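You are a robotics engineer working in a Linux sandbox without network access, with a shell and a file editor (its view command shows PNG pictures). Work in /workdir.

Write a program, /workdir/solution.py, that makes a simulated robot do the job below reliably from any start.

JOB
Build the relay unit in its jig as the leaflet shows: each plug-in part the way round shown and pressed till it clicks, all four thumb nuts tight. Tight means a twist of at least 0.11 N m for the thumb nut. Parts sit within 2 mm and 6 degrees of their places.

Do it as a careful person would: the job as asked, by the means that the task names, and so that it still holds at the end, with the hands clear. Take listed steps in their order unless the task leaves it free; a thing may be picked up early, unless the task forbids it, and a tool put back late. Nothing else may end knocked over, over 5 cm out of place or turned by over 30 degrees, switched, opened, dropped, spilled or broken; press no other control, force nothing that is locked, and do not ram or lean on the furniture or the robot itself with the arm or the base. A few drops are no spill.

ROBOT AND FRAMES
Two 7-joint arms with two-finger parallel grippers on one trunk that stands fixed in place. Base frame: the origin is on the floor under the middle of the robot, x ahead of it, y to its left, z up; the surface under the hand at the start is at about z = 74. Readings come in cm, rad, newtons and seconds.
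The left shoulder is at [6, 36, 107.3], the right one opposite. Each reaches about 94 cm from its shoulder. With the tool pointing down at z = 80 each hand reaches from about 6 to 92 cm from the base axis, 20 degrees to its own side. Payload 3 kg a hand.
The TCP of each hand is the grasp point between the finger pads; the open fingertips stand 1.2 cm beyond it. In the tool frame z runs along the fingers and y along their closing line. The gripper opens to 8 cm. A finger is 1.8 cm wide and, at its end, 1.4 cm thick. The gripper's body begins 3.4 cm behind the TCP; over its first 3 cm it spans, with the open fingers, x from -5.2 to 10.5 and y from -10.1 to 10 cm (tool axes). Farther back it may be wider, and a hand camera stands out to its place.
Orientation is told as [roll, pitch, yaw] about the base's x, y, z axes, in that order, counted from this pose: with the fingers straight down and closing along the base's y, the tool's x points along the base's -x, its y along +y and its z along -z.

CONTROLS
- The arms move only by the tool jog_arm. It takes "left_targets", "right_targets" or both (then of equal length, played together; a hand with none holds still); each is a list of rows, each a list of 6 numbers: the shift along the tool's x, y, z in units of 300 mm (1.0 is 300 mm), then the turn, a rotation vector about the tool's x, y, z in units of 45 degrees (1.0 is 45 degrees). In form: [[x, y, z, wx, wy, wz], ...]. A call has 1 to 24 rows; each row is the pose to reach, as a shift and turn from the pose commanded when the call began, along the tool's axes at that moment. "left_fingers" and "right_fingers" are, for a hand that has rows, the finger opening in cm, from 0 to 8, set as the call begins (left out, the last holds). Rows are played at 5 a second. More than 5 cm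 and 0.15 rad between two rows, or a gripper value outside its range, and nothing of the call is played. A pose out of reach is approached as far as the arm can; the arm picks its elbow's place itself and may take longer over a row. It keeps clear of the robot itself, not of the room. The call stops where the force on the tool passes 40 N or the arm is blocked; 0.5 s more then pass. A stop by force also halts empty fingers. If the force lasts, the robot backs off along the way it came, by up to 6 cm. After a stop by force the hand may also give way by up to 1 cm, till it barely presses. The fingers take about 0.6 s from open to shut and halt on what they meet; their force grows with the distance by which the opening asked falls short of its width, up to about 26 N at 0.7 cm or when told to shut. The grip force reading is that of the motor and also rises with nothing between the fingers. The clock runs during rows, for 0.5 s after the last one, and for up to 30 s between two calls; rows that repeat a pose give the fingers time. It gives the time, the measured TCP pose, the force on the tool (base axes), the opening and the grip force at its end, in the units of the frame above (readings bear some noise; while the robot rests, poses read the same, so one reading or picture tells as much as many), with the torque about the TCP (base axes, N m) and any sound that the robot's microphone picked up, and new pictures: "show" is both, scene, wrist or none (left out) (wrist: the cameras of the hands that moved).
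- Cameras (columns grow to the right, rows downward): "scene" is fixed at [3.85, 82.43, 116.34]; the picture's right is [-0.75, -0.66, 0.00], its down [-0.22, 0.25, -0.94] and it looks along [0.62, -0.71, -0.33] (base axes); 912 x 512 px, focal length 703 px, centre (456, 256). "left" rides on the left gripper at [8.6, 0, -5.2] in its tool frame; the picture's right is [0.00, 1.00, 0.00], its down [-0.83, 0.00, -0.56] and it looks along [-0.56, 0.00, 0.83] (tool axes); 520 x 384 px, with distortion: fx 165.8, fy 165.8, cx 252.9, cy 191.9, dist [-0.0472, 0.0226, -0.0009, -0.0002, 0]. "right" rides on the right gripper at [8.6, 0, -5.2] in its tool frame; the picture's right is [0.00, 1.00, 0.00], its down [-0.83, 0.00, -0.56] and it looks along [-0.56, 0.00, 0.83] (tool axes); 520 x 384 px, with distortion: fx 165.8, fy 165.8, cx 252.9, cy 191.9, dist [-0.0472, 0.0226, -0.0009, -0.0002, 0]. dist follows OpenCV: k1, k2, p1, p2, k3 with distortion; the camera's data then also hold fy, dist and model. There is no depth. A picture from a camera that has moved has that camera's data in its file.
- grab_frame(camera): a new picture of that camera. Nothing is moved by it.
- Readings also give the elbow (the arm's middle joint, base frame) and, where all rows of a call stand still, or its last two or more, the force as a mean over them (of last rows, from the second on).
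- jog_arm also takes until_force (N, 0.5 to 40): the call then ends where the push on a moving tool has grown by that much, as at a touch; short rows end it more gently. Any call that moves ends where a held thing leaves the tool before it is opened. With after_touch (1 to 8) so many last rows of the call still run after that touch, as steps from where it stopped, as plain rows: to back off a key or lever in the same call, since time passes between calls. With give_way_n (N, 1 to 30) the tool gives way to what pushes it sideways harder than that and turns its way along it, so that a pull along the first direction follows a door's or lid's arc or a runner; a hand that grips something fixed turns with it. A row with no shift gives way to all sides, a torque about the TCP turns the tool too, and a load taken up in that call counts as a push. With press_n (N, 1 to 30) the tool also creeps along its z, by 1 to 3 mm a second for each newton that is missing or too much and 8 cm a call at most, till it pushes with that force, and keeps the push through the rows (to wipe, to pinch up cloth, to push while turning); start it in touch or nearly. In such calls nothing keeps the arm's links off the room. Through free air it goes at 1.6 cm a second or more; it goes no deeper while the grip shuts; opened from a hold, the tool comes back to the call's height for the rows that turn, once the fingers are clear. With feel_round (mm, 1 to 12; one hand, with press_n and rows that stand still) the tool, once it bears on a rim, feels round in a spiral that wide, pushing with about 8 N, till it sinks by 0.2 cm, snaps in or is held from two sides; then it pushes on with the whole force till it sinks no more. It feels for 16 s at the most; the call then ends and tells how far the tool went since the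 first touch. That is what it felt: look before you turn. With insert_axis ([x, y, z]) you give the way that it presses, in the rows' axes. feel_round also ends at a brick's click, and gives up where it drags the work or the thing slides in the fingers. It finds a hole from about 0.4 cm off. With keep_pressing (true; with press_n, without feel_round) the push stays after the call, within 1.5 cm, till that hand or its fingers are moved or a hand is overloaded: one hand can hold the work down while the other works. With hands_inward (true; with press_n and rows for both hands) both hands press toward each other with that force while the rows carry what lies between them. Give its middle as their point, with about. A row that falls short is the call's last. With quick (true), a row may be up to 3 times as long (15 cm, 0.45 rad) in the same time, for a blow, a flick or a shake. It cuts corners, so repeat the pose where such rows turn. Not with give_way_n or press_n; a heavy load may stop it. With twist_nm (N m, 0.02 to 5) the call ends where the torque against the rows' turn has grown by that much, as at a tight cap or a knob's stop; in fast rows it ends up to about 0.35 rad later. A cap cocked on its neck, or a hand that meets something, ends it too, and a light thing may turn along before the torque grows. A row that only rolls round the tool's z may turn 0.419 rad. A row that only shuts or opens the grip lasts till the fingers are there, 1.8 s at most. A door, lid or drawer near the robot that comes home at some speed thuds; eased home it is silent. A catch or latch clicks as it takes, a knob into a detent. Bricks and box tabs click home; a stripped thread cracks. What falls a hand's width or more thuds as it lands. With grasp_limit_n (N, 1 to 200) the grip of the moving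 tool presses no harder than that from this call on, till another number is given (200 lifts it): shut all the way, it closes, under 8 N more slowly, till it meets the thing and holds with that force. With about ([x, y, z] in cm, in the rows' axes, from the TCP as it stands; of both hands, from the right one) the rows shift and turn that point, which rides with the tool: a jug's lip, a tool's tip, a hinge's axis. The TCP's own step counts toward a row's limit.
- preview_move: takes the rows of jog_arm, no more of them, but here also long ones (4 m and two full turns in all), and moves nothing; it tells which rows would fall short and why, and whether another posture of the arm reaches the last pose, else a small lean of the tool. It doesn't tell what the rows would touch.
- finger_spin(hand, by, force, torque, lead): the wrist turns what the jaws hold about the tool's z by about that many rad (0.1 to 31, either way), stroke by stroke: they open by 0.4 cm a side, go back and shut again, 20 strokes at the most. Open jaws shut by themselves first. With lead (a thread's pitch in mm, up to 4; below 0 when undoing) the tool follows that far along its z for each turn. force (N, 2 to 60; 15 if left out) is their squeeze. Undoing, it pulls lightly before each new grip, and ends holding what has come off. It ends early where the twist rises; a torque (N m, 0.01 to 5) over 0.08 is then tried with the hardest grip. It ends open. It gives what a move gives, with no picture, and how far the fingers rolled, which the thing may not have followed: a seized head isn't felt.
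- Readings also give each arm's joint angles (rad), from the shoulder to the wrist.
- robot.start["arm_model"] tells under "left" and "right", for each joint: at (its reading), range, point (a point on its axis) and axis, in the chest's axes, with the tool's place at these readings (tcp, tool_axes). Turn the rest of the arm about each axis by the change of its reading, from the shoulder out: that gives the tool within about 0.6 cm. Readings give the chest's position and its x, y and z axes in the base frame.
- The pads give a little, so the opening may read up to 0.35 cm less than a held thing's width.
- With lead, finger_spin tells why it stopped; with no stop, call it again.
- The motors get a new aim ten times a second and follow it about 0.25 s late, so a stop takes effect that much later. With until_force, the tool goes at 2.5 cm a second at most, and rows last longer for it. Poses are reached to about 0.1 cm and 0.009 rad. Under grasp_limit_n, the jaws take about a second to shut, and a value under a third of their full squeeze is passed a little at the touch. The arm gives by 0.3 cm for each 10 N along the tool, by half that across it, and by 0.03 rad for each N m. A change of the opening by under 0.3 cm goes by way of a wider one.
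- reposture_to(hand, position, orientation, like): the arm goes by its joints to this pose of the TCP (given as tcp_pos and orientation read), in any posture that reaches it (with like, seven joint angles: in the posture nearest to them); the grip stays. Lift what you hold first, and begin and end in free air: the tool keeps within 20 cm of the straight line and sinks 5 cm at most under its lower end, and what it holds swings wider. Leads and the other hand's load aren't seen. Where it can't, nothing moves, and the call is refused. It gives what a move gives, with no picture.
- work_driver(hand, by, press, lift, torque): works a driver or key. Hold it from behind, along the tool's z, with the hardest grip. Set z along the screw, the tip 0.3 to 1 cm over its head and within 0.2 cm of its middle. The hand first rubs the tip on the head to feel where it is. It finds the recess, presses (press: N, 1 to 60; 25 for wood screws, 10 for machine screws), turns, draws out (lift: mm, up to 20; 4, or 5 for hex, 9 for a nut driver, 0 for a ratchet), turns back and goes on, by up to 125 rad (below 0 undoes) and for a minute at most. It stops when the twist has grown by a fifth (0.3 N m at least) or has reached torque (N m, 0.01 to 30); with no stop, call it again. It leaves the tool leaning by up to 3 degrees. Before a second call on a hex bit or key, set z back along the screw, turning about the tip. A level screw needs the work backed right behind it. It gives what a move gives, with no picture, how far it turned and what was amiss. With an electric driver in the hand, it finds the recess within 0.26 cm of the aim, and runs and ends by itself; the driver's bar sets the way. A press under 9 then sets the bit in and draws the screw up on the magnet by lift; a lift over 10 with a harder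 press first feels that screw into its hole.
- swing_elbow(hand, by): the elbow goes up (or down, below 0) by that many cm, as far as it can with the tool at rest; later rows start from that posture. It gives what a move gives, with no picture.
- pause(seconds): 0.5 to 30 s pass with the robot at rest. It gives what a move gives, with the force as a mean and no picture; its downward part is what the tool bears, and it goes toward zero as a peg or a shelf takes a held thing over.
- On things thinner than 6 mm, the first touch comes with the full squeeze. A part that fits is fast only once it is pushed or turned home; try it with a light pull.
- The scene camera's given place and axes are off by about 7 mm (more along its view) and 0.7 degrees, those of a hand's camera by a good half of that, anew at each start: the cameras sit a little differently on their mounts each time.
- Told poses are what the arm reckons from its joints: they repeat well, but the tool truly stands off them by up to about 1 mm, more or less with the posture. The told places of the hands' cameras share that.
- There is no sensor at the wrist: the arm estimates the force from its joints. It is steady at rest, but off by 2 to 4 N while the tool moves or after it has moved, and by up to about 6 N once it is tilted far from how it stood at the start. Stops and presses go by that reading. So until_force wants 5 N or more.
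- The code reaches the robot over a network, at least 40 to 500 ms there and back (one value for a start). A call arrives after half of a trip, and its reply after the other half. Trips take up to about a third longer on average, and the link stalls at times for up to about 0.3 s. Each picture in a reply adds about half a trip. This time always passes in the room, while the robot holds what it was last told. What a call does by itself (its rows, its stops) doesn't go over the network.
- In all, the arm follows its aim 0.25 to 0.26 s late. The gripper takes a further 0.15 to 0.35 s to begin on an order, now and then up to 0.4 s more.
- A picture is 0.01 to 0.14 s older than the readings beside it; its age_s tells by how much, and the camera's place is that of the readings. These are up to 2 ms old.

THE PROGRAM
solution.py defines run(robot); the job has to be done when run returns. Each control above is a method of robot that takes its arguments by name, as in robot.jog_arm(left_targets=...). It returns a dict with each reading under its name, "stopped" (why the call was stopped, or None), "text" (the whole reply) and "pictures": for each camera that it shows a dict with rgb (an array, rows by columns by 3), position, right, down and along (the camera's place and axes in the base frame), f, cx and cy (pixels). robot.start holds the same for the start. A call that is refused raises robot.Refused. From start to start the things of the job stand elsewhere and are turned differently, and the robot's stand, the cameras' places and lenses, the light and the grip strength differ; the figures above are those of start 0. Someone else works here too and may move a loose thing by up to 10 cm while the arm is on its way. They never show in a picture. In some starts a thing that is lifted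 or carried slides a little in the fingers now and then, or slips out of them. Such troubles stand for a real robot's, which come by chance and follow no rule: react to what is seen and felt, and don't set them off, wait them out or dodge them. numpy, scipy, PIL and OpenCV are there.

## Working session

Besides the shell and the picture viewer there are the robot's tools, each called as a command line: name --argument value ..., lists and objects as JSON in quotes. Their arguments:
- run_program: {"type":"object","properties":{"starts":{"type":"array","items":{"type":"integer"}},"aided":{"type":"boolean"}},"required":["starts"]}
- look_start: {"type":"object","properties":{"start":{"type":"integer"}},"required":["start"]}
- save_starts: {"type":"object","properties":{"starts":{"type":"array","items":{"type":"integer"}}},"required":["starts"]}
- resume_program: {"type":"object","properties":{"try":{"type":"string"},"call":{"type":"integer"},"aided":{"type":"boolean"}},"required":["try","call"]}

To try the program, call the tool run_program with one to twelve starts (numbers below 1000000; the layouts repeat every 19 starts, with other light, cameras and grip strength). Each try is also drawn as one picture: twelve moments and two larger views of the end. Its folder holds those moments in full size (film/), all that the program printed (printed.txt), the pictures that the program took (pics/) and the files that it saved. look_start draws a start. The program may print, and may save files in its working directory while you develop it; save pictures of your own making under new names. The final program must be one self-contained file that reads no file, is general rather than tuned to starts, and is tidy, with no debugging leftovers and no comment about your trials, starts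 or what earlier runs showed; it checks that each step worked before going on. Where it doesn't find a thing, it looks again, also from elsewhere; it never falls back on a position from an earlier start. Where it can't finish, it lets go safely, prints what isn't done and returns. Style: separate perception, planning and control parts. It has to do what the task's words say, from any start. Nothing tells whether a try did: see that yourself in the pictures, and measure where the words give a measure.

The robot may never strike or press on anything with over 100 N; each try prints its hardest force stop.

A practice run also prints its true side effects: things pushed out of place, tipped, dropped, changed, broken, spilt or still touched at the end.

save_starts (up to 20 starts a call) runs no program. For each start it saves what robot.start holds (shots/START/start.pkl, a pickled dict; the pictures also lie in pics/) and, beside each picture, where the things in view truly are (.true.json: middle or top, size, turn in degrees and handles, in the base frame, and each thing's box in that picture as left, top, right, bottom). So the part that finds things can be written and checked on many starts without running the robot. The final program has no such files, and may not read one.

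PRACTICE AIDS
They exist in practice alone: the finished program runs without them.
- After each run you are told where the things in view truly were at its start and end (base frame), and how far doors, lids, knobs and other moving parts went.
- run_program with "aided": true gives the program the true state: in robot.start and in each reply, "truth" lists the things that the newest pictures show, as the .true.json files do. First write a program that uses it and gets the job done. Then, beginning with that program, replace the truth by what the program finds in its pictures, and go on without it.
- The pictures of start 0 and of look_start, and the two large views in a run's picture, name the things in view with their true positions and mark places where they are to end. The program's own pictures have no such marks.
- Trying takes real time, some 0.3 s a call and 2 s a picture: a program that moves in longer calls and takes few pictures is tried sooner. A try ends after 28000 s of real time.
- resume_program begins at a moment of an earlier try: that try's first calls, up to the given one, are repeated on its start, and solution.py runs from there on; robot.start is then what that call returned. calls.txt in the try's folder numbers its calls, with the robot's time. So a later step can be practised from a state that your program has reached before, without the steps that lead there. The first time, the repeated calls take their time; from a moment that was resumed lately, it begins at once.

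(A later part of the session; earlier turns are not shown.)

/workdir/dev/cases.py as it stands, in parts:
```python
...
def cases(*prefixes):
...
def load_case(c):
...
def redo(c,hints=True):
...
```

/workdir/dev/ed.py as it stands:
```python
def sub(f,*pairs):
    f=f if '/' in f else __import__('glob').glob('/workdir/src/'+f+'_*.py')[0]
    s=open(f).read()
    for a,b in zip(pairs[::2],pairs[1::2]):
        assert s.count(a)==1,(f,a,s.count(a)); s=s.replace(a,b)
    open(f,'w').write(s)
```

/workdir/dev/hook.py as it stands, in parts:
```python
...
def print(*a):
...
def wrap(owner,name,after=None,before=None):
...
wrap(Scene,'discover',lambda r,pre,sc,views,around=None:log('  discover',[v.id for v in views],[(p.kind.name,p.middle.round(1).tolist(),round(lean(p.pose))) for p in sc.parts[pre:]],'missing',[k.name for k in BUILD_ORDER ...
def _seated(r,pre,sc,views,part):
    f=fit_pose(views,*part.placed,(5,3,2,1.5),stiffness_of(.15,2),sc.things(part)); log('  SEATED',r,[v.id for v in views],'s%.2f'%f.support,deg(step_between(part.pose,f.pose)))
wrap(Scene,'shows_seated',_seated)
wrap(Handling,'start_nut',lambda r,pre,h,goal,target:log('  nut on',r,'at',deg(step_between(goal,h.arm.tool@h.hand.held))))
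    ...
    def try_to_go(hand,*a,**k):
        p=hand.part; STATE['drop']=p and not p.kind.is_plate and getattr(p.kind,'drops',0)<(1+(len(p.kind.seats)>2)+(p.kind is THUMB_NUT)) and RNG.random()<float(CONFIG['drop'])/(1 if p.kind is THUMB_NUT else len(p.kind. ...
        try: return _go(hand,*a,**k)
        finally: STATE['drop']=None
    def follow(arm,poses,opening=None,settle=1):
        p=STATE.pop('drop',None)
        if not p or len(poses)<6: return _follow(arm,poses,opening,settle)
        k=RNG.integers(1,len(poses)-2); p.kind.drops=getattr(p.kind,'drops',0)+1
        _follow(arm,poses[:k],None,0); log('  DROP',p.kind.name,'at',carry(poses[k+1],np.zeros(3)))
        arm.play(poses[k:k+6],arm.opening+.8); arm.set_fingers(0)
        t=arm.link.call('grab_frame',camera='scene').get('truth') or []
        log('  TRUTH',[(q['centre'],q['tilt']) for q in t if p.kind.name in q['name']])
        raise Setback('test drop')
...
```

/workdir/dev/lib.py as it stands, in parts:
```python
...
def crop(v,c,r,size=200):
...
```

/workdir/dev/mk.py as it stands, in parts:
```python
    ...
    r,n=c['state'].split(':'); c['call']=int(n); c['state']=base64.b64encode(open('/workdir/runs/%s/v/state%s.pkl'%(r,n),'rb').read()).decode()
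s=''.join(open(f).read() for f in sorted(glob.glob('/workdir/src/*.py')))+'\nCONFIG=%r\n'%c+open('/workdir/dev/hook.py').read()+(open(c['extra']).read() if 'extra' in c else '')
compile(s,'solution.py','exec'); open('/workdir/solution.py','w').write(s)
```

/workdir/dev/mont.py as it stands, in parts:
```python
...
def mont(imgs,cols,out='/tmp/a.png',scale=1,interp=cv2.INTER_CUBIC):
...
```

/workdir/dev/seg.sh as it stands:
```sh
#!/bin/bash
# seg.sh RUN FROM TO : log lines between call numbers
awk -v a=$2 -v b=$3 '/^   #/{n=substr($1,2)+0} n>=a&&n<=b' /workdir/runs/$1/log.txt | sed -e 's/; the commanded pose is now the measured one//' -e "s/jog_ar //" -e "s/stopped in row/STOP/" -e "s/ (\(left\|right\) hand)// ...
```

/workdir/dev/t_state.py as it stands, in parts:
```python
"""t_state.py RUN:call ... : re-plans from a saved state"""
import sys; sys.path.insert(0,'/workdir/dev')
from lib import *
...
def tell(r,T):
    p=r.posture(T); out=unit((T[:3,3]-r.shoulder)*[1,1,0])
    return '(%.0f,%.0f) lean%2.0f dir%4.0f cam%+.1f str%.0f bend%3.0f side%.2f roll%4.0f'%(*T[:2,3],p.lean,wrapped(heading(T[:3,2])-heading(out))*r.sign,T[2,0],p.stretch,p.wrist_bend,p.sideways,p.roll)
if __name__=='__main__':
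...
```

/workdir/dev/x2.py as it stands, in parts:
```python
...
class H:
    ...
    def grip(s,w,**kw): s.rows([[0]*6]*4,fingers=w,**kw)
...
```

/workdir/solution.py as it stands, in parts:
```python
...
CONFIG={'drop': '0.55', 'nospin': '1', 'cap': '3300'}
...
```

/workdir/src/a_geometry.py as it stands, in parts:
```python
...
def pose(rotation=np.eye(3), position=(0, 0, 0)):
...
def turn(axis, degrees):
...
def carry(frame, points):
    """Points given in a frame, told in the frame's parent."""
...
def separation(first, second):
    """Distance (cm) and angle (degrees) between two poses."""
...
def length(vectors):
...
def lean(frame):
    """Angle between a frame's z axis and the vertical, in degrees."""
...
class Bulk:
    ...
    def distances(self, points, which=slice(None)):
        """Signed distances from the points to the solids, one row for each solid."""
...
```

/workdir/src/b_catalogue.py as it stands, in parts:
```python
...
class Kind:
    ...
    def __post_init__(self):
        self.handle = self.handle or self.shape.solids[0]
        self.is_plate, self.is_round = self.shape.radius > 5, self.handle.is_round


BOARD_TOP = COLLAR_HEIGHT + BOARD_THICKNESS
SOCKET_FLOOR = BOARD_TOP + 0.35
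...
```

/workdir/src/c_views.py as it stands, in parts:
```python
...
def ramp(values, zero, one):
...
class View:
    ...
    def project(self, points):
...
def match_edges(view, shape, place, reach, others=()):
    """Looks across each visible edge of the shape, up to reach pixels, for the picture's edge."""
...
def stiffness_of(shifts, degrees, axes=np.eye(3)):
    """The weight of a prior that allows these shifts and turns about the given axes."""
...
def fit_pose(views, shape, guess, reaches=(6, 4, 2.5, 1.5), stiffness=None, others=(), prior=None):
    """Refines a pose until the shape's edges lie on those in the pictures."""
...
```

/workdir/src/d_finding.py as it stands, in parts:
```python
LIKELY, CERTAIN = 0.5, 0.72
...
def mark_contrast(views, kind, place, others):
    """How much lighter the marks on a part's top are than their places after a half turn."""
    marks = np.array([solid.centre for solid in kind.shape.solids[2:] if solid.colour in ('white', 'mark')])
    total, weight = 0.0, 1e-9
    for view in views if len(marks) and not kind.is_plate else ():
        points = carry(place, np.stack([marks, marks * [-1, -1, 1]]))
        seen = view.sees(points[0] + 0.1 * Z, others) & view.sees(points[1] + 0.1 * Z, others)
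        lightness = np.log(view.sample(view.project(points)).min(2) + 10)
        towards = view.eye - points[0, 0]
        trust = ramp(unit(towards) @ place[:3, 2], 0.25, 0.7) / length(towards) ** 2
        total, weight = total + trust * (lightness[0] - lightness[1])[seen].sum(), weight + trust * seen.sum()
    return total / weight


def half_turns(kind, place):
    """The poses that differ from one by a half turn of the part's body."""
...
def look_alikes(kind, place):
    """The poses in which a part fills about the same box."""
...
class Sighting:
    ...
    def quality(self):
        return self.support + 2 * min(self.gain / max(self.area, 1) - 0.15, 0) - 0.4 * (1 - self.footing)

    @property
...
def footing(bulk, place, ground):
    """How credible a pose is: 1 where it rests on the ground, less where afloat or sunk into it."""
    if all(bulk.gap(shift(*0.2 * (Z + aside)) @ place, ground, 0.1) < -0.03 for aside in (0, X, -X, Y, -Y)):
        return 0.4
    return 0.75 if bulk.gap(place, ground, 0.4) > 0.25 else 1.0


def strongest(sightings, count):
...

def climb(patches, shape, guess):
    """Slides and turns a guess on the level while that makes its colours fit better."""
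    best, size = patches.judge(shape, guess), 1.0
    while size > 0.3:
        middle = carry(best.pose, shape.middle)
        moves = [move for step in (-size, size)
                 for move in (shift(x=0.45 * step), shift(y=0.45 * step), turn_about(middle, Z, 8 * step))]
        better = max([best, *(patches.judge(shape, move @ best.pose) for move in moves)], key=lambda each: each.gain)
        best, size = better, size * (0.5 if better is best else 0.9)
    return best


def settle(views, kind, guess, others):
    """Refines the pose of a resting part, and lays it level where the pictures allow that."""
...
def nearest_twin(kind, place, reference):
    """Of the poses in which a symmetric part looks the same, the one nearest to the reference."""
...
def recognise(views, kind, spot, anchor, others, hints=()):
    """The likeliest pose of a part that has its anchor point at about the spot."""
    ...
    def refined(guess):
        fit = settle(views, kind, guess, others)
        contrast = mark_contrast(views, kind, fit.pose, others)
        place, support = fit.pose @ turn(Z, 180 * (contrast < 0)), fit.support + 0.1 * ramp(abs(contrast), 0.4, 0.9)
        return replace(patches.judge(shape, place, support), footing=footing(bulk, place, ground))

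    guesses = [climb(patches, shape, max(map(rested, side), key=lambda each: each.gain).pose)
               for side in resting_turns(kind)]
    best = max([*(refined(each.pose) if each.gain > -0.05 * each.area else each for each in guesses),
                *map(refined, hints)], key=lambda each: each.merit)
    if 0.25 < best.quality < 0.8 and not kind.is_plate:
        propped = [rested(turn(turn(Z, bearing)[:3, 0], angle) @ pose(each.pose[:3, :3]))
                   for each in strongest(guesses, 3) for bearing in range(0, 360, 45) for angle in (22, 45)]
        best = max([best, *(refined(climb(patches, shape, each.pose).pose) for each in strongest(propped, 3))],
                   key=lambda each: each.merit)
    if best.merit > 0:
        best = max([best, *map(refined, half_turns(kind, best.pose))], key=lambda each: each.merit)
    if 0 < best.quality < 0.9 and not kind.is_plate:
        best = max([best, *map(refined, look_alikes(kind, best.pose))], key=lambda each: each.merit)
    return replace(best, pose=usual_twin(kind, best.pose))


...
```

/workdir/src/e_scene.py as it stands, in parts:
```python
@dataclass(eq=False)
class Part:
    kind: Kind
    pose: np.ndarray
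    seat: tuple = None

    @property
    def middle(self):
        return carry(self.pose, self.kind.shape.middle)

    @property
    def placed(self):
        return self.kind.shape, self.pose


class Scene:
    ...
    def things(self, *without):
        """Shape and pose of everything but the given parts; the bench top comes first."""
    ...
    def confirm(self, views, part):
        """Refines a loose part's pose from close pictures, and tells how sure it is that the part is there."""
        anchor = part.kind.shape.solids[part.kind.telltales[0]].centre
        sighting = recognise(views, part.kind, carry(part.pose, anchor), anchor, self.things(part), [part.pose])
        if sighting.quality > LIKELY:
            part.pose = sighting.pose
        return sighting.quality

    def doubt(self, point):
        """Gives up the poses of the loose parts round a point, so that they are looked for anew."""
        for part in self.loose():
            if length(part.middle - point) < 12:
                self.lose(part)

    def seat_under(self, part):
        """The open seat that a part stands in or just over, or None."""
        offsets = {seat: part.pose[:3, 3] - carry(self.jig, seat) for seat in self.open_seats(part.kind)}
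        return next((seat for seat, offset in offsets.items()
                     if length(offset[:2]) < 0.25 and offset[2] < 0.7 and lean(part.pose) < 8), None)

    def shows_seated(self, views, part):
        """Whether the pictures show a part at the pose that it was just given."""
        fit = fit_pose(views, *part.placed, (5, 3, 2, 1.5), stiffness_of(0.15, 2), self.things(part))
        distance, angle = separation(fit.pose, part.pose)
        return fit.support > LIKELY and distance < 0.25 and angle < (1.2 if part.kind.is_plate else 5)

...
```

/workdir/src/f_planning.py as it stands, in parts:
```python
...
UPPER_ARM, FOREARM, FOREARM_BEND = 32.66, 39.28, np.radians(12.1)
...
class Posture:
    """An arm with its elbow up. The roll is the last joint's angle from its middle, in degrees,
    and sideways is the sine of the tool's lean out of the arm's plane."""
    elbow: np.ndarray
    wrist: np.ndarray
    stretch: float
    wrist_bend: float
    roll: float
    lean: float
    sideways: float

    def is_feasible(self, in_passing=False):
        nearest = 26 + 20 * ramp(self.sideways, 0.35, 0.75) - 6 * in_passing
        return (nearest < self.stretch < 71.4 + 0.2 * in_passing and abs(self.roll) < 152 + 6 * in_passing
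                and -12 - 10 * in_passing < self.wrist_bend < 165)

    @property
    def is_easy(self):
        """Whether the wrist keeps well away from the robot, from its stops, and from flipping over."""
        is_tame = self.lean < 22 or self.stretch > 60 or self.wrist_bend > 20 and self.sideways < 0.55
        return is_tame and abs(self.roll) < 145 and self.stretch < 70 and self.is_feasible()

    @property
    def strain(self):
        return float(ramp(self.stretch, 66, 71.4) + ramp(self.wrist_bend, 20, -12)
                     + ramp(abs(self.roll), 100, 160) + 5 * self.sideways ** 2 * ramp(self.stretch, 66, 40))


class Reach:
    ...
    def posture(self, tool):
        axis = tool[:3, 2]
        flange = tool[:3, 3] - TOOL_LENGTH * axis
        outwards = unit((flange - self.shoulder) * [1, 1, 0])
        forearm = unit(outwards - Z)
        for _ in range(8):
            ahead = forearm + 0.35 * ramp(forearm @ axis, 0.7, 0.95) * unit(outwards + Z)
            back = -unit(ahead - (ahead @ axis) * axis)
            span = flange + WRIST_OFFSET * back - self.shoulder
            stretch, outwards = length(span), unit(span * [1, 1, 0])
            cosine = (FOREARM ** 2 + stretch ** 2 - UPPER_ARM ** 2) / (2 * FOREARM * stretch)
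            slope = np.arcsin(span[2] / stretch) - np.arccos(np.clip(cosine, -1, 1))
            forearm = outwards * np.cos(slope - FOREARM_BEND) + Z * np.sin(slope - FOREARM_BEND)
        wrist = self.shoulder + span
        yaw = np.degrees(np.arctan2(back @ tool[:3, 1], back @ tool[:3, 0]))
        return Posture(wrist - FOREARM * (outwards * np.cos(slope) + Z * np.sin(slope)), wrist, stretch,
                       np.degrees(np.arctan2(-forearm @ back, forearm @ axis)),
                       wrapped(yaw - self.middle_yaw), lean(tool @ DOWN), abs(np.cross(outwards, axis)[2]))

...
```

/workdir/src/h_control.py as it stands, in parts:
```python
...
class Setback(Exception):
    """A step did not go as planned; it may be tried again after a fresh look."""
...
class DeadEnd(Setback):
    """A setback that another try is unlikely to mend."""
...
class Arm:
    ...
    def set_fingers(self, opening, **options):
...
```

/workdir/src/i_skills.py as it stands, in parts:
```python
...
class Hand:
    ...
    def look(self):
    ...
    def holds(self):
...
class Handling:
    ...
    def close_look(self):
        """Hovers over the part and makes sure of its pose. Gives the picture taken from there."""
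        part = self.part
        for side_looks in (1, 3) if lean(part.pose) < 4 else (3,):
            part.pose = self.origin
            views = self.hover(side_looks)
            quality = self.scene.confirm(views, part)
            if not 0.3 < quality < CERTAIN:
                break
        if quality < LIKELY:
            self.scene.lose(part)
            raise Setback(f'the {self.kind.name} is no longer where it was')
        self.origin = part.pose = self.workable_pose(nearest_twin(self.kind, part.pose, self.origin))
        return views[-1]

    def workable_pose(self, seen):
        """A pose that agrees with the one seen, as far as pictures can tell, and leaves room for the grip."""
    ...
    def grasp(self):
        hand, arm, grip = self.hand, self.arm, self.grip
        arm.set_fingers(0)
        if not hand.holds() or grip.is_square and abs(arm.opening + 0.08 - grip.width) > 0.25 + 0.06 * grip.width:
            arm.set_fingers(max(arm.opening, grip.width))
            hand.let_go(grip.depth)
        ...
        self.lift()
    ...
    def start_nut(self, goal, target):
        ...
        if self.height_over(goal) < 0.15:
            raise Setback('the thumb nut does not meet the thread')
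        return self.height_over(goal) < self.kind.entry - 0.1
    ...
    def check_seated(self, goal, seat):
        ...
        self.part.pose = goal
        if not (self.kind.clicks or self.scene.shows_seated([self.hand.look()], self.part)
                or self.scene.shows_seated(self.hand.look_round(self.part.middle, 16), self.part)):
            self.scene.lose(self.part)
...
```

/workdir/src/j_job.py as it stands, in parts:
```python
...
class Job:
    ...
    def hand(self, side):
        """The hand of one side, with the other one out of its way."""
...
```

```bash
cd /workdir && bash dev/seg.sh 018_start19 515 533 170 | tail -16; echo; bash dev/seg.sh 018_start28 203 222 170 | tail -18;  echo; bash dev/seg.sh 018_start28 484 500 170 | grep -B7 -A3 "out of reach\|fell short" | head -24
```

```text
 #521 t926 r 1 {right_fingers: 3.23} [50.23 6.36 76.6] F [1.8 -2.2 1.3] Mz 0.28 w 3.28 0.0 
 #522 t928 r 5 [48.47 5.34 77.78] F [1.2 -2.8 2.3] Mz 0.43 w 3.28 0.1 
== red fuse after call 522 t 928 real 762
 PLAN left red fuse [51.38 7.01 75.34] lean 0 -> (-3.7 -0.8) cost 1.5 depth 1.50 w 0.85 tilts [0 0] 0s
 #524 t934 r 24 [42.58 -30.55 102.17] F [2.4 1.0 1.2] Mz 0.03 w 3.28 0.1 
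 #525 t935 r 16 [42.35 -31.94 101.87] F [2.0 -0.4 1.5] Mz -0.09 w 3.28 0.0 right hand out of reach approached as far as the arm can: row 1 (row 1: joint 5 6 at its end (1
!! Setback: the right hand fell short.
== red fuse after call 525 t 935 real 767
 PLAN left red fuse [51.38 7.01 75.34] lean 0 -> (-3.7 -0.8) cost 1.5 depth 1.50 w 0.85 tilts [0 0] 0s
 #526 preview (row 2: joint 5 6 at its end (1 is at the shoulder); short by 0.7 cm and 0.035 rad; another posture of the ar [0.262 -0.227 -0.316 2.436 -2.854 -0.574 1.367
 #527 preview (row 1: joint 5 6 at its end (1 is at the shoulder); short by 0.9 cm and 0.0 rad; another posture of the arm [0.262 -0.227 -0.316 2.436 -2.854 -0.574 1.367]
 #528 preview (row 2: joint 5 6 at its end (1 is at the shoulder); short by 0.7 cm and 0.035 rad; another posture of the ar [0.262 -0.227 -0.316 2.436 -2.854 -0.574 1.367
 #529 preview (row 1: joint 5 6 at its end (1 is at the shoulder); short by 1.2 cm and 0.0 rad; another posture of the arm [0.262 -0.227 -0.316 2.436 -2.854 -0.574 1.367]
 #530 t938 r 2 [42.31 -31.93 101.98] F [1.1 0.0 1.7] Mz -0.02 w 3.28 0.0 
 #531 t942 repost r 0 {position: [38.00346510176492 -57.99320196778003 101.98676809741089] orientation: [0.0 0.0 0.0] like: [-0.5 -0.3 0.0 2.5 0.0 0.9 -0.5]} [38.01 -57.9
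 #533 t948 l 23 {left_fingers: 2.25} [54.79 0.81 82.93] F [0.6 0.9 -0.4] Mz -0.08 w 2.26 0.1 

 #208 t353 r 5 [38.39 -7.68 77.81] F [0.3 -1.5 -0.2] Mz 0.11 w 3.2 0.1 
== relay after call 208 t 353 real 416
 PLAN right relay [41.31 -6.02 75.43] lean 0 -> (4.5 3.1) cost 1.5 depth 1.50 w 2.86 tilts [0 0] 1s
 #209 preview (row 21: joint 6 7 at its end (1 is at the shoulder); short by 0.6 cm and 0.175 rad; another posture of the a [1.309 0.429 -0.422 2.695 -2.838 0.949 0.171]
 #210 preview (row 20: joint 6 7 at its end (1 is at the shoulder); short by 0.5 cm and 0.14 rad; another posture of the ar [1.309 0.429 -0.422 2.695 -2.838 0.949 0.171]
 #211 preview (row 20: joint 6 7 at its end (1 is at the shoulder); short by 0.3 cm and 0.07 rad; another posture of the ar [1.309 0.429 -0.422 2.695 -2.838 0.949 0.171]
 #212 preview (row 19: joint 6 7 at its end (1 is at the shoulder); short by 0.4 cm and 0.122 rad; another posture of the a [1.309 0.429 -0.422 2.695 -2.838 0.949 0.171]
 #214 t359 r 24 {right_fingers: 4.26} [40.47 -1.0 83.08] F [-0.2 -1.7 0.7] Mz 0.2 w 4.21 0.1 
 #215 t360 r 8 {right_fingers: 4.26} [40.41 -1.06 82.94] F [-0.4 0.2 0.5] Mz 0.09 w 4.21 0.0 right hand out of reach approached as far as the arm can: row 1 (row 1: joint
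!! Setback: the right hand fell short.
== relay after call 215 t 360 real 423
 PLAN left relay [41.31 -6.02 75.43] lean 0 -> (4.5 3.1) cost 1.6 depth 1.50 w 2.86 tilts [0 0] 0s
 #216 preview (row 1: joint 6 7 at its end (1 is at the shoulder); short by 1.1 cm and 0.017 rad; another posture of the ar [1.407 0.672 -0.808 2.023 -2.274 -0.569 2.056]
 #217 preview (row 1: joint 6 7 at its end (1 is at the shoulder); short by 1.1 cm and 0.017 rad; another posture of the ar [1.407 0.672 -0.808 2.023 -2.274 -0.569 2.056]
 #218 preview (row 1: joint 6 7 at its end (1 is at the shoulder); short by 1.1 cm and 0.017 rad; another posture of the ar [1.407 0.672 -0.808 2.023 -2.274 -0.569 2.056]
 #219 preview (row 1: joint 6 7 at its end (1 is at the shoulder); short by 1.1 cm and 0.017 rad; another posture of the ar [1.407 0.672 -0.808 2.023 -2.274 -0.569 2.056]
 #220 t362 r 8 [40.39 -1.07 83.72] F [0.0 -0.1 -2.3] Mz -0.03 w 4.21 0.0 right hand out of reach approached as far as the arm can: row 1 (row 1: joint 6 7 at its end (1 i
 #221 t367 repost r 0 {position: [37.993825114328416 -58.00467791745655 101.99512215052718] orientation: [0.0 0.0 0.0] like: [-0.5 -0.3 0.0 2.5 0.0 0.9 -0.5]} [37.96 -57.
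```

```bash
cd /workdir && cat > /tmp/e.py <<'EOF'
import sys; sys.path.insert(0,'/workdir/dev')
from ed import sub
sub('f','''    """An arm with its elbow up. The roll is the last joint's angle from its middle, in degrees,
    and sideways is the sine of the tool's lean out of the arm's plane."""''','''    """An arm with its elbow up. Twist, bend and roll are the angles of its last three joints from
    their middles, in degrees, and sideways is the sine of the tool's lean out of the arm's plane."""''',
'''    wrist_bend: float
''','''    twist: float
    bend: float
''',
'''                and -12 - 10 * in_passing < self.wrist_bend < 165)''','''                and self.twist < 110 + 15 * in_passing and -12 - 10 * in_passing < self.bend < 165)''',
'self.wrist_bend > 20 and','self.bend > 20 and',
'ramp(self.wrist_bend, 20, -12)','ramp(self.bend, 20, -12)',
'''        return Posture(wrist - FOREARM * (outwards * np.cos(slope) + Z * np.sin(slope)), wrist, stretch,
''','''        twist = np.degrees(np.arccos(np.clip(np.cross(axis, back) @ np.cross(Z, outwards), -1, 1)))
        return Posture(wrist - FOREARM * (outwards * np.cos(slope) + Z * np.sin(slope)), wrist, stretch, twist,
''')
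sub('i','''        if not hand.holds() or grip.is_square and abs(arm.opening + 0.08 - grip.width) > 0.25 + 0.06 * grip.width:
''','''        is_as_planned = min(0.78 * grip.width, grip.width - 0.45) < arm.opening < grip.width + 0.3
        if not hand.holds() or grip.is_square and not is_as_planned:
''')
sub('/workdir/dev/t_state.py',"str%.0f bend","str%.0f tw%3.0f bend","p.stretch,p.wrist_bend","p.stretch,p.twist,p.bend")
EOF
python3 /tmp/e.py; grep -n wrist_bend src/* dev/*.py; python3 dev/t_state.py 018_start19:256 018_start20:317 018_start20:395 018_start22:531 & python3 dev/t_state.py 018_start23:190 018_start24:191 018_start16:865 018_start22:1105 > /tmp/ok.txt; wait; cat /tmp/ok.txt; cat dev/cases.py dev/t_cand.py
```

```text
dev/x3.py:23:            t2=time.time(); arm.travel(r,4.5,settle=3); shot(arm,name); p=arm.reach.posture(arm.tool); log(side,arm.reach.coordinates(T),arm.reading('joint angles'),'%.2f %.0f'%(np.radians(p.wrist_bend),p.roll),p.elbow-arm.reading('elbow'),'%.2f'%(t2-t1))
start19:256 l (49,6) lean33 dir-176 cam-0.5 str57 tw  2 bend 68 side0.03 roll-133 -> (46,6) lean57 dir-174 cam+0.8 str64 tw  4 bend 99 side0.07 roll  48
start20:317 l (88,8) lean56 dir -34 cam+0.8 str70 tw 67 bend 27 side0.49 roll 140 -> (41,-12) lean56 dir 114 cam+0.8 str63 tw 42 bend 84 side0.66 roll  13
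start20:395 l (41,-11) lean 0 dir -56 cam+0.0 str51 tw  0 bend 27 side0.00 roll -52 -> (41,-8) lean 0 dir   2 cam+0.0 str49 tw  0 bend 24 side0.00 roll   6
start22:531 r (39,-6) lean33 dir-168 cam-0.5 str49 tw  6 bend 58 side0.09 roll 130 -> (42,-9) lean57 dir 157 cam+0.8 str58 tw 14 bend 89 side0.24 roll -36
start23:190 r (47,-7) lean30 dir -74 cam-0.5 str44 tw 55 bend 30 side0.49 roll  82 -> (40,0) lean60 dir 136 cam+0.9 str60 tw 28 bend 91 side0.46 roll -27
start24:191 l (38,-9) lean 0 dir  39 cam-0.0 str48 tw  0 bend 23 side0.00 roll -51 -> (41,-9) lean 0 dir-173 cam-0.0 str49 tw  0 bend 25 side0.00 roll  97
start16:865 l (38,-11) lean 0 dir  28 cam+0.0 str49 tw  0 bend 24 side0.00 roll  41 -> (41,-11) lean 0 dir  85 cam+0.0 str51 tw  0 bend 26 side0.00 roll  98
start22:1105 l (41,-1) lean48 dir 137 cam+0.7 str58 tw 25 bend 78 side0.42 roll  26 -> (36,-6) lean26 dir -65 cam-0.4 str43 tw 50 bend 21 side0.41 roll -66
"""confirm cases of logged runs"""
import sys,re; sys.path.insert(0,'/workdir/dev')
from lib import *
def cases(*prefixes):
    out=[]
    for f in sorted(g for p in prefixes for g in glob.glob('/workdir/runs/%s*/log.txt'%p)):
        run=f.split('/')[-2]
        for l in open(f):
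            m=re.match(r'  PLAN \w+ ([a-z ]+) \[([^\]]*)\] lean (\d+)',l)
            if m: name,mid,l0=m[1],np.array(m[2].split(),float),int(m[3])
            m=re.match(r'  confirm v (\[[^\]]*\]) q(\S+) .*\[([^\]]*)\] lean (\d+)',l)
            if m: out.append(dict(run=run,ids=eval(m[1]),name=name,mid=mid,l0=l0,q=float(m[2]),at=np.array(m[3].split(),float),lean=int(m[4])))
    return out
def load_case(c):
    vs=[rview(c['run'],i) for i in c['ids']]; sc=vs[-1].scene
    p=min(sc.loose(KINDS[c['name']]),key=lambda p:length(p.middle-c['mid']))
    T=[t for v in vs for t in v.truth or [] if c['name'] in t['name'] and length(t['centre']-c['mid'])<4]
    return vs,sc,p,(T[-1] if T else None)
def redo(c,hints=True):
    vs,sc,p,t=load_case(c); a=p.kind.shape.solids[p.kind.telltales[0]].centre
    return vs,sc,p,t,recognise(vs,p.kind,carry(p.pose,a),a,sc.things(p),[p.pose] if hints else [])
def tile(v,kind,P,size=150,r=2.6):
    c=carry(P,kind.shape.middle); im=crop(v,c,r,size); q=v.project(c); n=r*v.focal[0]/((c-v.eye)@v.pose[:3,2]); e=visible_edges(v,kind.shape,P,())
    for p in ([] if e is None else e[1]):
        u=((q-p)/n+1)/2*(size-1); cv2.circle(im,(int(u[0]*8),int(u[1]*8)),4,(255,0,255),-1,cv2.LINE_AA,3)
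    return im
import sys; sys.path.insert(0,'/workdir/dev')
import lib
from cases import *
ims=[]
for a in sys.argv[1:]:
    run,i=a.split(':'); c=next(c for c in cases(run+'/..'*0) if c['run']==run and c['ids'][0]==int(i))
    S=[]; lib.replace=lambda s,**k:(S.append(replace(s,**k)),S[-1])[1]
    vs,sc,p,t,s=redo(c); print(a,t and (t['centre'],t['tilt'])); seen=[]
    for e in sorted(S,key=lambda e:-e.merit):
        if len(seen)<4 and not any(length((e.pose-o)[:3,3])<.2 for o in seen):
            seen.append(e.pose); print('  ',carry(e.pose,p.kind.shape.middle).round(2),'L%d h%d'%(lean(e.pose),heading(e.pose[:3,2])),'gain %.1f/%.1f s%.2f f%.2f m%.2f'%(e.gain,e.area,e.support,e.footing,e.merit))
    for P in seen[:2]: row=[tile(v,p.kind,P,160,2.8) for v in vs]; ims+=row+[0*row[0]]*(4-len(row))
mont(ims,8)
```

```bash
cd /workdir && python3 dev/t_cand.py 018_start23:142 018_start23:146 018_start23:62 018_start24:108 018_start24:142 018_start20:170 018_start23:216
```

```text
018_start23:142 ([43.7, -7.1, 74.3], 90)
   [44.31 -7.36 74.32] L89 h150 gain 12.1/50.1 s0.81 f1.00 m10.97
   [43.78 -7.05 74.32] L89 h-29 gain 9.0/39.8 s0.73 f1.00 m7.50
   [44.25 -7.38 74.35] L90 h60 gain 3.6/47.2 s0.45 f1.00 m1.99
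   [44.3  -7.33 74.28] L89 h-119 gain 2.3/48.5 s0.55 f1.00 m1.51
018_start23:146 ([43.7, -7.1, 74.3], 90)
   [43.77 -7.1  74.38] L89 h-29 gain 26.6/53.3 s0.90 f1.00 m26.52
   [44.29 -7.4  74.37] L89 h150 gain 19.4/50.1 s0.83 f1.00 m18.13
   [43.84 -7.08 74.36] L89 h-119 gain 14.6/52.8 s0.48 f1.00 m8.54
   [43.79 -7.11 74.37] L89 h150 gain 12.3/52.5 s0.58 f1.00 m8.36
018_start23:62 ([46.4, -2.6, 74.4], 90)
   [46.41 -2.64 74.43] L89 h112 gain 19.0/37.2 s0.85 f1.00 m17.97
   [46.18 -2.09 74.43] L90 h-67 gain 16.1/37.3 s0.68 f1.00 m12.52
   [46.34 -2.79 74.44] L90 h-157 gain 7.0/37.2 s0.41 f1.00 m3.63
   [45.94 -2.87 75.45] L86 h145 gain 7.5/31.5 s0.28 f1.00 m2.88
018_start24:108 ([56.6, -9.3, 77.9], 90)
   [56.6  -9.3  77.99] L85 h49 gain 18.6/38.2 s0.37 f1.00 m8.74
   [56.71 -9.39 77.95] L107 h139 gain 17.7/37.2 s0.34 f1.00 m7.84
   [57.   -8.8  77.98] L93 h-129 gain 15.3/38.9 s0.37 f1.00 m7.17
   [56.54 -9.38 77.99] L66 h-53 gain 16.9/38.1 s0.29 f1.00 m6.68
018_start24:142 ([56.6, -9.3, 77.9], 90)
   [56.61 -9.27 77.83] L89 h52 gain 21.6/41.2 s0.80 f1.00 m19.55
   [56.64 -9.25 77.88] L94 h-128 gain 20.8/41.5 s0.51 f1.00 m12.81
   [56.51 -9.21 77.75] L89 h141 gain 20.4/40.0 s0.44 f1.00 m11.00
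   [56.97 -8.84 77.9 ] L90 h-126 gain 16.2/41.7 s0.49 f1.00 m9.54
018_start20:170 ([41.3, -11.0, 74.6], 90)
   [ 41.28 -10.88  74.7 ] L90 h-90 gain 4.1/16.7 s0.66 f1.00 m3.15
   [ 40.91 -10.58  76.31] L11 h164 gain -0.0/11.9 s0.20 f1.00 m0.00
018_start23:216 ([44.7, 5.1, 74.7], 90)
   [44.7   5.07 74.71] L90 h-9 gain 20.9/43.9 s0.86 f1.00 m20.18
   [45.25  4.97 74.72] L90 h170 gain 10.1/40.4 s0.67 f1.00 m7.80
   [44.95  4.97 74.96] L4 h77 gain 11.2/36.3 s0.36 f0.40 m2.39
   [44.2   5.04 75.6 ] L87 h-24 gain 4.8/38.3 s0.25 f1.00 m1.69
```

View /tmp/a.png

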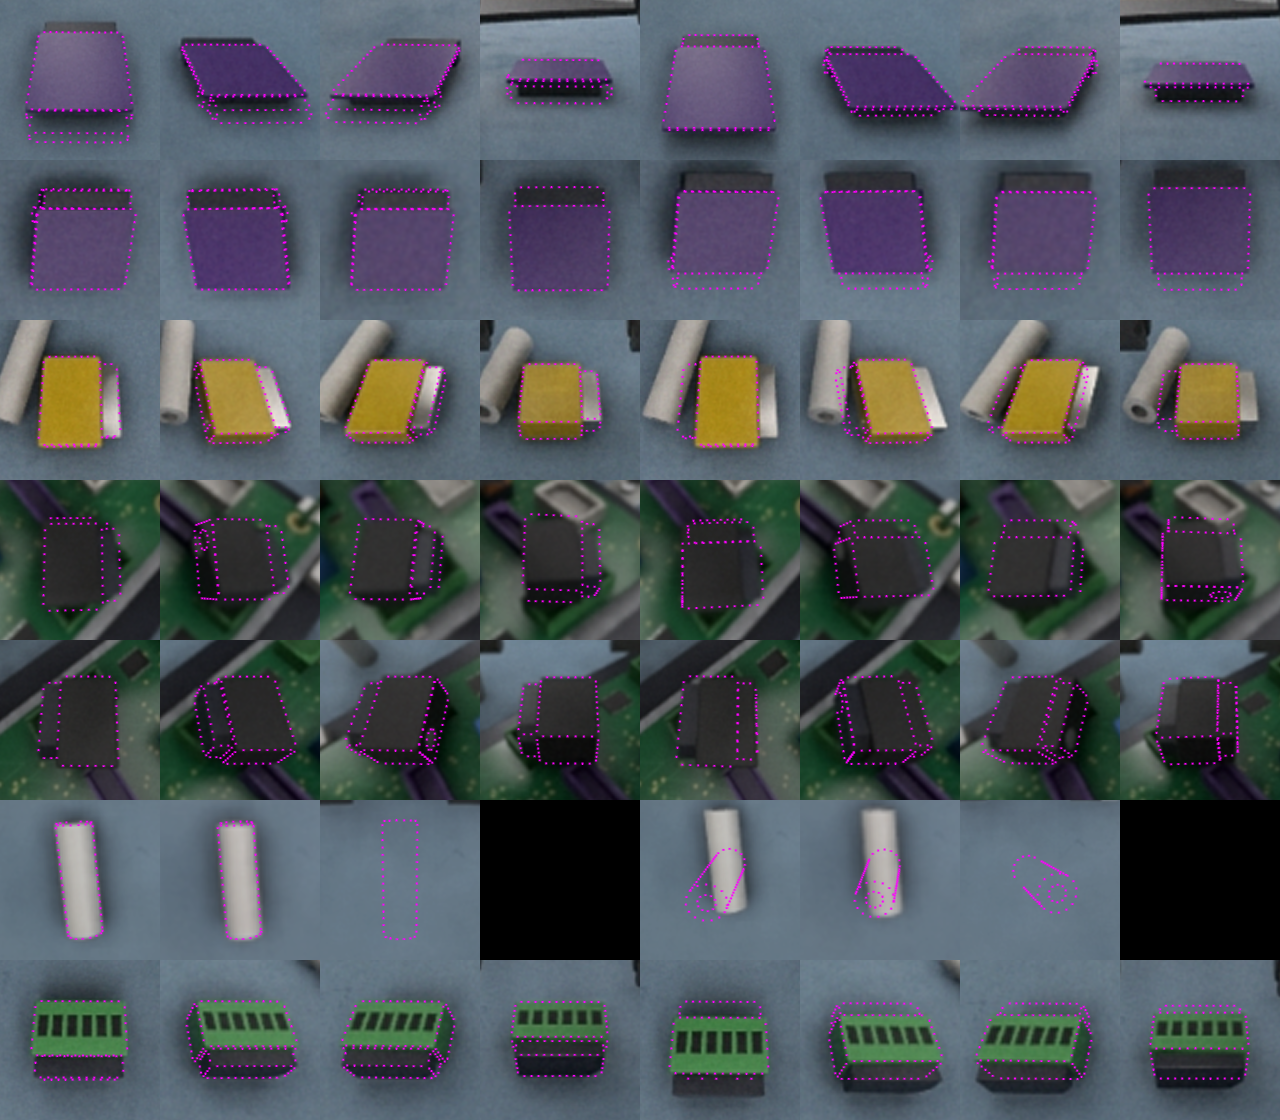

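```bash
cd /workdir && grep -h "confirm" runs/01[568]_start*/log.txt | awk '{l=$(NF-2); m=$NF; if(l<20 && m!=0) print m}' | sort -n | awk '{a[NR]=$1} END{print NR, a[1],a[2],a[3],a[5],a[10],a[int(NR/2)]}'; cat > /tmp/q.py <<'EOF'
import sys; sys.path.insert(0,'/workdir/dev')
from cases import *
out=[]
for c in cases(*sys.argv[1:]):
    if c['q']<.5: continue
    try: vs,sc,p,t=load_case(c)
    except ValueError: continue
    if length(p.middle-c['at'])>.3 or length(p.middle-c['mid'])>.1: continue
    f=settle(vs,p.kind,p.pose,sc.things(p))
    s=fit_pose(vs[-1:],p.kind.shape,f.pose,(2,1.5),stiffness_of(.05,1),sc.things(p)).support
    out.append((round(s,2),c['q'],c['run'][4:],c['ids'][0],c['name']))
out.sort(); print(len(out),*out[:8],out[len(out)//2],sep='\n')
EOF
python3 /tmp/q.py 018_start1 018_start20 018_start22 > /tmp/o1 & python3 /tmp/q.py 018_start23 018_start24 018_start28; wait; cat /tmp/o1
```

```text
243 0.01 0.01 0.15 0.19 0.23 1.10
148
(np.float64(0.12), 0.7, 'start23', 81, 'yellow fuse')
(np.float64(0.44), 0.54, 'start24', 175, 'power converter')
(np.float64(0.44), 0.82, 'start24', 348, 'logic card')
(np.float64(0.48), 0.82, 'start24', 319, 'logic card')
(np.float64(0.52), 0.5, 'start24', 208, 'power converter')
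(np.float64(0.52), 0.83, 'start24', 309, 'logic card')
(np.float64(0.57), 0.82, 'start24', 488, 'logic card')
(np.float64(0.6), 0.83, 'start24', 358, 'logic card')
(np.float64(0.92), 0.91, 'start28', 214, 'thumb nut')
149
(np.float64(0.0), 0.66, 'start20', 170, 'spacer')
(np.float64(0.59), 0.68, 'start22', 83, 'red fuse')
(np.float64(0.66), 0.72, 'start16', 69, 'logic card')
(np.float64(0.69), 0.73, 'start22', 118, 'logic card')
(np.float64(0.71), 0.84, 'start22', 181, 'guard cover')
(np.float64(0.72), 0.79, 'start16', 51, 'red fuse')
(np.float64(0.75), 0.84, 'start16', 118, 'spacer')
(np.float64(0.76), 0.86, 'start19', 51, 'relay')
(np.float64(0.94), 1.03, 'start22', 38, 'relay')
```

```bash
cd /workdir && for f in runs/01[4568]_start*/log.txt; do awk -v f=$f '/PLAN/{k=$3" "$4} /confirm/{l=$(NF-2); m=$NF; if(l<20 && m!=0 && m<0.45) print substr(f,6,11),k,$3,$4,$5,$6,$7,l,m}' $f; done | cut -c1-100 | sort -k2,2 | head -50
```

```text
016_start16 power converter [112, 113, 114, 115] q0.61 0 0.01
016_start14 relay [ [44, 45, 46, 47] q-0.89 0 0.32
016_start2/ relay [31.87 [50, 51, 52, 53] q-0.53 0 0.01
018_start28 relay [69.28 [36, 37, 38, 39] q-0.87 0 0.19
014_start0/ terminal plug [73, 74] q0.93 s0.93 [-0.02 0 0.27
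014_start17 terminal plug [57, 58] q1.00 s1.00 [-0.05 0 0.26
014_start17 terminal plug [61, 62] q0.92 s0.92 [ 2 0.36
014_start2/ terminal plug [52, 53, 54, 55] q0.93 9 0.41
014_start4/ terminal plug [102, 103, 104, 105] q0.81 0 0.41
014_start4/ terminal plug [127, 128, 129, 130] q0.94 0 0.38
014_start4/ terminal plug [79, 80, 81, 82] q0.80 0 0.38
015_start1/ terminal plug [62, 63] q0.92 s0.92 [-0.02 0 0.26
015_start1/ terminal plug [67, 68] q0.91 s0.91 [-0.02 0 0.24
015_start11 terminal plug [61, 62] q0.92 s0.92 [-0.04 0 0.28
015_start13 terminal plug [67, 68] q0.93 s0.93 [ 0 0.32
015_start13 terminal plug [71, 72] q0.93 s0.93 [ 0 0.31
015_start15 terminal plug [81, 82] q0.83 s0.83 [ 0 0.23
015_start15 terminal plug [85, 86] q0.95 s0.95 [-0.01 0 0.31
015_start3/ terminal plug [60, 61] q0.92 s0.92 [ 0 0.29
015_start3/ terminal plug [64, 65] q0.86 s0.86 [ 0 0.33
015_start5/ terminal plug [56, 57] q0.89 s0.89 [-0.04 0 0.23
015_start8/ terminal plug [68, 69] q0.86 s0.86 [-0.03 0 0.43
015_start8/ terminal plug [72, 73] q0.97 s0.97 [-0.06 0 0.40
015_start9/ terminal plug [71, 72] q0.89 s0.89 [-0.01 0 0.33
015_start9/ terminal plug [75, 76] q0.88 s0.88 [-0.05 0 0.38
015_start9/ terminal plug [78, 79] q0.89 s0.89 [ 0 0.29
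016_start10 terminal plug [186, 187] q0.96 s0.96 [-0. 0 0.43
016_start10 terminal plug [190, 191] q0.92 s0.92 [-0.03 0 0.32
016_start10 terminal plug [195, 196] q0.95 s0.95 [ 0 0.29
016_start12 terminal plug [113, 114] q0.94 s0.94 [-0.06 0 0.26
016_start12 terminal plug [122, 123] q0.87 s0.87 [ 0 0.32
016_start14 terminal plug [78, 79] q0.92 s0.92 [-0.03 0 0.38
016_start14 terminal plug [83, 84] q0.93 s0.93 [-0.01 0 0.25
016_start14 terminal plug [87, 88] q0.82 s0.82 [ 0 0.41
016_start18 terminal plug [214, 215, 216, 217] q0.93 0 0.19
016_start18 terminal plug [232, 233] q0.96 s0.96 [ 0 0.41
016_start6/ terminal plug [132, 133] q0.97 s0.97 [-0.03 0 0.29
016_start6/ terminal plug [137, 138] q0.95 s0.95 [-0.01 0 0.26
016_start6/ terminal plug [140, 141] q0.96 s0.96 [ 0 0.28
016_start6/ terminal plug [143, 144] q0.96 s0.96 [-0.02 0 0.33
016_start6/ terminal plug [146, 147] q0.91 s0.91 [-0.07 0 0.43
016_start6/ terminal plug [149, 150] q0.94 s0.94 [ 0 0.19
016_start6/ terminal plug [152, 153] q0.95 s0.95 [-0.01 0 0.30
016_start6/ terminal plug [155, 156] q0.97 s0.97 [-0.01 0 0.33
016_start6/ terminal plug [158, 159] q0.95 s0.95 [ 0 0.30
016_start6/ terminal plug [161, 162] q0.95 s0.95 [-0. 0 0.30
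016_start6/ terminal plug [164, 165] q0.91 s0.91 [-0.08 0 0.44
016_start6/ terminal plug [167, 168] q0.98 s0.98 [ 0 0.15
016_start6/ terminal plug [170, 171] q0.96 s0.96 [-0.01 0 0.39
016_start6/ terminal plug [173, 174] q0.97 s0.97 [ 0 0.39
```

```bash
cd /workdir && cat > /tmp/e.py <<'EOF'
import sys; sys.path.insert(0,'/workdir/dev')
from ed import sub
sub('e','''class Part:
    kind: Kind
    pose: np.ndarray
    seat: tuple = None
''','''class Part:
    """A part, the seat that it is fitted in, and the close pictures of it where it lies."""
    kind: Kind
    pose: np.ndarray
    seat: tuple = None
    views: tuple = ()
''',
'''        """Refines a loose part's pose from close pictures, and tells how sure it is that the part is there."""
        anchor = part.kind.shape.solids[part.kind.telltales[0]].centre
        sighting = recognise(views, part.kind, carry(part.pose, anchor), anchor, self.things(part), [part.pose])
        if sighting.quality > LIKELY:
            part.pose = sighting.pose
        return sighting.quality
''','''        """Refines a loose part's pose from close pictures, and tells how sure it is that the part is there.

        Where they show it on the same spot but another way round, its earlier pictures have a say too.
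        """
        kind, others = part.kind, self.things(part)
        anchor = kind.shape.solids[kind.telltales[0]].centre
        spot = carry(part.pose, anchor)
        sighting = recognise(views, kind, spot, anchor, others, [part.pose])
        earlier = part.views[-8:] if length(carry(sighting.pose, anchor) - spot) < 0.5 else ()
        if earlier and separation(nearest_twin(kind, sighting.pose, part.pose), part.pose)[1] > 45:
            joint = recognise([*earlier, *views], kind, spot, anchor, others, [part.pose, sighting.pose])
            sighting = joint if joint.quality > sighting.quality - 0.15 else sighting
        if sighting.quality > LIKELY:
            part.pose, part.views = sighting.pose, (*earlier, *views)
        return sighting.quality
''',
'''    def shows_seated(self, views, part):
        """Whether the pictures show a part at the pose that it was just given."""''','''    def shows(self, views, part, enough=LIKELY):
        """Whether the pictures show a part at the pose that it was just given."""''',
'fit.support > LIKELY and distance','fit.support > enough and distance',
'length(offset[:2]) < 0.25 and offset[2] < 0.7 and lean(part.pose) < 8','length(offset[:2]) < 0.6 and abs(offset[2]) < 0.7 and lean(part.pose) < 20')
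sub('i','self.scene.shows_seated([self.hand.look()]','self.scene.shows([self.hand.look()]','self.scene.shows_seated(self.hand.look_round','self.scene.shows(self.hand.look_round',
'''        if quality < LIKELY:
''','''        if quality < LIKELY or not self.scene.shows(views[-1:], part, 0.3):
''',
'''nearest_twin(self.kind, part.pose, self.origin))
''','''nearest_twin(self.kind, part.pose, self.origin))
        if self.transfer.seat and self.kind.marks and mark_contrast(views, self.kind, part.pose, ()) < 0.1:
            raise Setback(f'the marks on the {self.kind.name} do not show')
''',
'''        arm.set_fingers(0)
        is_as_planned''','''        self.part.views = ()
        arm.set_fingers(0)
        is_as_planned''',
"raise Setback('the thumb nut does not meet the thread')","raise DeadEnd('the thumb nut does not meet the thread')")
sub('b','''self.handle.is_round
''','''self.handle.is_round
        self.marks = [solid.centre for solid in self.shape.solids
                      if self.clicks and solid.colour in ('white', 'mark')]
''')
sub('d','''    marks = np.array([solid.centre for solid in kind.shape.solids[2:] if solid.colour in ('white', 'mark')])
    total, weight = 0.0, 1e-9
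    for view in views if len(marks) and not kind.is_plate else ():
        points = carry(place, np.stack([marks, marks * [-1, -1, 1]]))
''','''    total, weight = 0.0, 1e-9
    for view in views if kind.marks else ():
        points = np.stack([carry(place @ turn(Z, spin), kind.marks) for spin in (0, 180)])
''',
'''        return self.support + 2 * min(self.gain / max(self.area, 1) - 0.15, 0) - 0.4 * (1 - self.footing)
''','''        return (self.support + 2 * min(self.gain / max(self.area, 1) - 0.15, 0)) * self.footing ** 0.35
''',
'''    """How credible a pose is: 1 where it rests on the ground, less where afloat or sunk into it."""
''','''    """How credible a pose is: 1 where it rests on the ground, less where afloat or sunk into it."""
    if ground.distances(carry(place, [(bulk.low + bulk.high) / 2])).min() < 0.05:
        return 0.0
''',
'''        best = max([best, *map(refined, half_turns(kind, best.pose))], key=lambda each: each.merit)
''','''        best = likeliest(best, *map(refined, half_turns(kind, best.pose)))
''',
'''        best = max([best, *map(refined, look_alikes(kind, best.pose))], key=lambda each: each.merit)
''','''        best = likeliest(best, *map(refined, look_alikes(kind, best.pose)))
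''',
'''    best = max([*(refined(each.pose) if each.gain > -0.05 * each.area else each for each in guesses),
                *map(refined, hints)], key=lambda each: each.merit)
''','''    best = likeliest(*map(refined, hints),
                     *(refined(each.pose) if each.gain > -0.05 * each.area else each for each in guesses))
''',
'''        best = max([best, *(refined(climb(patches, shape, each.pose).pose) for each in strongest(propped, 3))],
                   key=lambda each: each.merit)
''','''        best = likeliest(best, *(refined(climb(patches, shape, each.pose).pose) for each in strongest(propped, 3)))
''',
'''def climb(''','''def likeliest(*sightings):
    """The sighting with most merit; the first one wins a near tie."""
    return max(sightings, key=lambda each: each.merit * (1.05 if each is sightings[0] else 1))


def climb(''')
sub('/workdir/dev/hook.py',"def _seated(r,pre,sc,views,part):\n","def _seated(r,pre,sc,views,part,e=None):\n    if r and e: return\n","wrap(Scene,'shows_seated'","wrap(Scene,'shows'",
"p and not p.kind.is_plate and","p and (not p.kind.is_plate or CONFIG.get('plates')) and")
EOF
python3 /tmp/e.py; cat > /tmp/q.py <<'EOF'
import sys; sys.path.insert(0,'/workdir/dev')
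from cases import *
n=0
for c in cases(*sys.argv[1:]):
    try: vs,sc,p,t=load_case(c)
    except ValueError: continue
    if length(p.middle-c['mid'])>.1: continue
    q=sc.confirm(vs,p); n+=1
    sh=sc.shows(vs[-1:],p,.3); m=mark_contrast(vs,p.kind,p.pose,()) if p.kind.marks and lean(p.pose)<50 else 1
    if q<c['q']-.1 or (q>.5 and (not sh or m<.15 or t and length(p.middle-t['centre'])>.35)): print(c['run'][4:],c['ids'][0],c['name'],'q%.2f was %.2f'%(q,c['q']),sh,'m%.2f'%m,p.middle.round(1),t and t['centre'],flush=True)
print(n)
EOF
timeout 550 python3 /tmp/q.py 018_start1 018_start20 018_start22 015_start1/../015_start3 > /tmp/o1 & timeout 550 python3 /tmp/q.py 018_start23 018_start28 015_start5 015_start8; wait; cat /tmp/o1
```

```text
start5 48 logic card q0.83 was 0.93 True m1.00 [55.8 17.5 76.3] [55.8, 17.6, 76.2]
start8 64 logic card q0.75 was 0.89 True m1.00 [60.8 22.6 76.3] [60.8, 22.6, 76.2]
start23 75 yellow fuse q0.72 was 0.93 True m1.00 [46.3 -2.6 74.4] [46.4, -2.6, 74.4]
start23 78 yellow fuse q0.71 was 1.06 True m1.00 [46.4 -2.6 74.5] [46.4, -2.6, 74.4]
start23 81 yellow fuse q0.69 was 0.70 False m1.00 [46.4 -2.6 74.4] [46.4, -2.6, 74.4]
start23 134 logic card q0.74 was 0.75 True m1.00 [44.3 -7.4 74.3] [43.7, -7.1, 74.3]
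start23 142 logic card q0.81 was 0.81 True m1.00 [44.3 -7.4 74.3] [43.7, -7.1, 74.3]
start23 150 logic card q0.75 was 0.76 True m1.00 [44.2 -7.4 74.3] [43.7, -7.1, 74.3]
start23 158 logic card q0.78 was 0.78 True m1.00 [44.3 -7.4 74.3] [43.7, -7.1, 74.3]
start23 166 logic card q0.77 was 0.77 True m1.00 [44.3 -7.4 74.3] [43.7, -7.1, 74.3]
146
start3 56 logic card q0.74 was 0.90 True m1.00 [55.8 22.5 76.3] [55.8, 22.6, 76.2]
start20 170 spacer q0.66 was 0.66 False m1.00 [ 41.3 -10.9  74.7] [41.3, -11.0, 74.6]
177
```

```bash
cd /workdir && cat > /tmp/q.py <<'EOF'
import sys; sys.path.insert(0,'/workdir/dev')
from cases import *
ims=[]
for run,i in (('018_start24',262),('015_start3',56),('015_start8',64)):
    c=next(c for c in cases(run) if c['run']==run and c['ids'][0]==i)
    vs,sc,p,t,s=redo(c); print(run,'s%.2f gain %.1f/%.1f f%.2f lean %.1f'%(s.support,s.gain,s.area,s.footing,lean(s.pose)),t['tilt'])
    for v in vs:
        size=330; r=2.4; cc=carry(s.pose,p.kind.shape.middle); im=crop(v,cc,r,size); q=v.project(cc); n=r*v.focal[0]/((cc-v.eye)@v.pose[:3,2])
        im=np.clip(im*1.5,0,255).astype(np.uint8)
        m=match_edges(v,p.kind.shape,s.pose,1.5,sc.things(p))
        for P,w,o,ol in zip(v.project(m.points),m.weights,m.offsets,m.is_outline):
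            u=((q-P)/n+1)/2*(size-1); b=ramp(w,.02,.15)*ramp(abs(o),1.2,.5)
            if ol: cv2.circle(im,(int(u[0]*8),int(u[1]*8)),10,(int(255*(1-b)),int(255*b),0),-1,cv2.LINE_AA,3)
        ims.append(im)
mont(ims,3)
EOF
python3 /tmp/q.py; grep -n "^CARD" -A2 backup/src_1650/b_catalogue.py
```

```text
018_start24 s0.68 gain 3.0/7.0 f1.00 lean 0.0 0
015_start3 s0.74 gain 2.3/6.2 f1.00 lean 0.0 0
015_start8 s0.75 gain 2.5/6.4 f1.00 lean 0.1 0
49:CARD = Shape([box('purple', -0.26, 0, 0.18, 3.34, 0.66, 3.38), box('purple', 0, 0, 0.6, 3.0, 0, 0.66),
50-              box('grey', 0.1, 0, 0.54, 2.76, 0.98, 3.06)])
51-CONVERTER = Shape([box('black', 0, 0, 1.53, 2.63, 0.62, 2.57), box('black', 0, 0, 1.2, 2.3, 0, 0.62),
```

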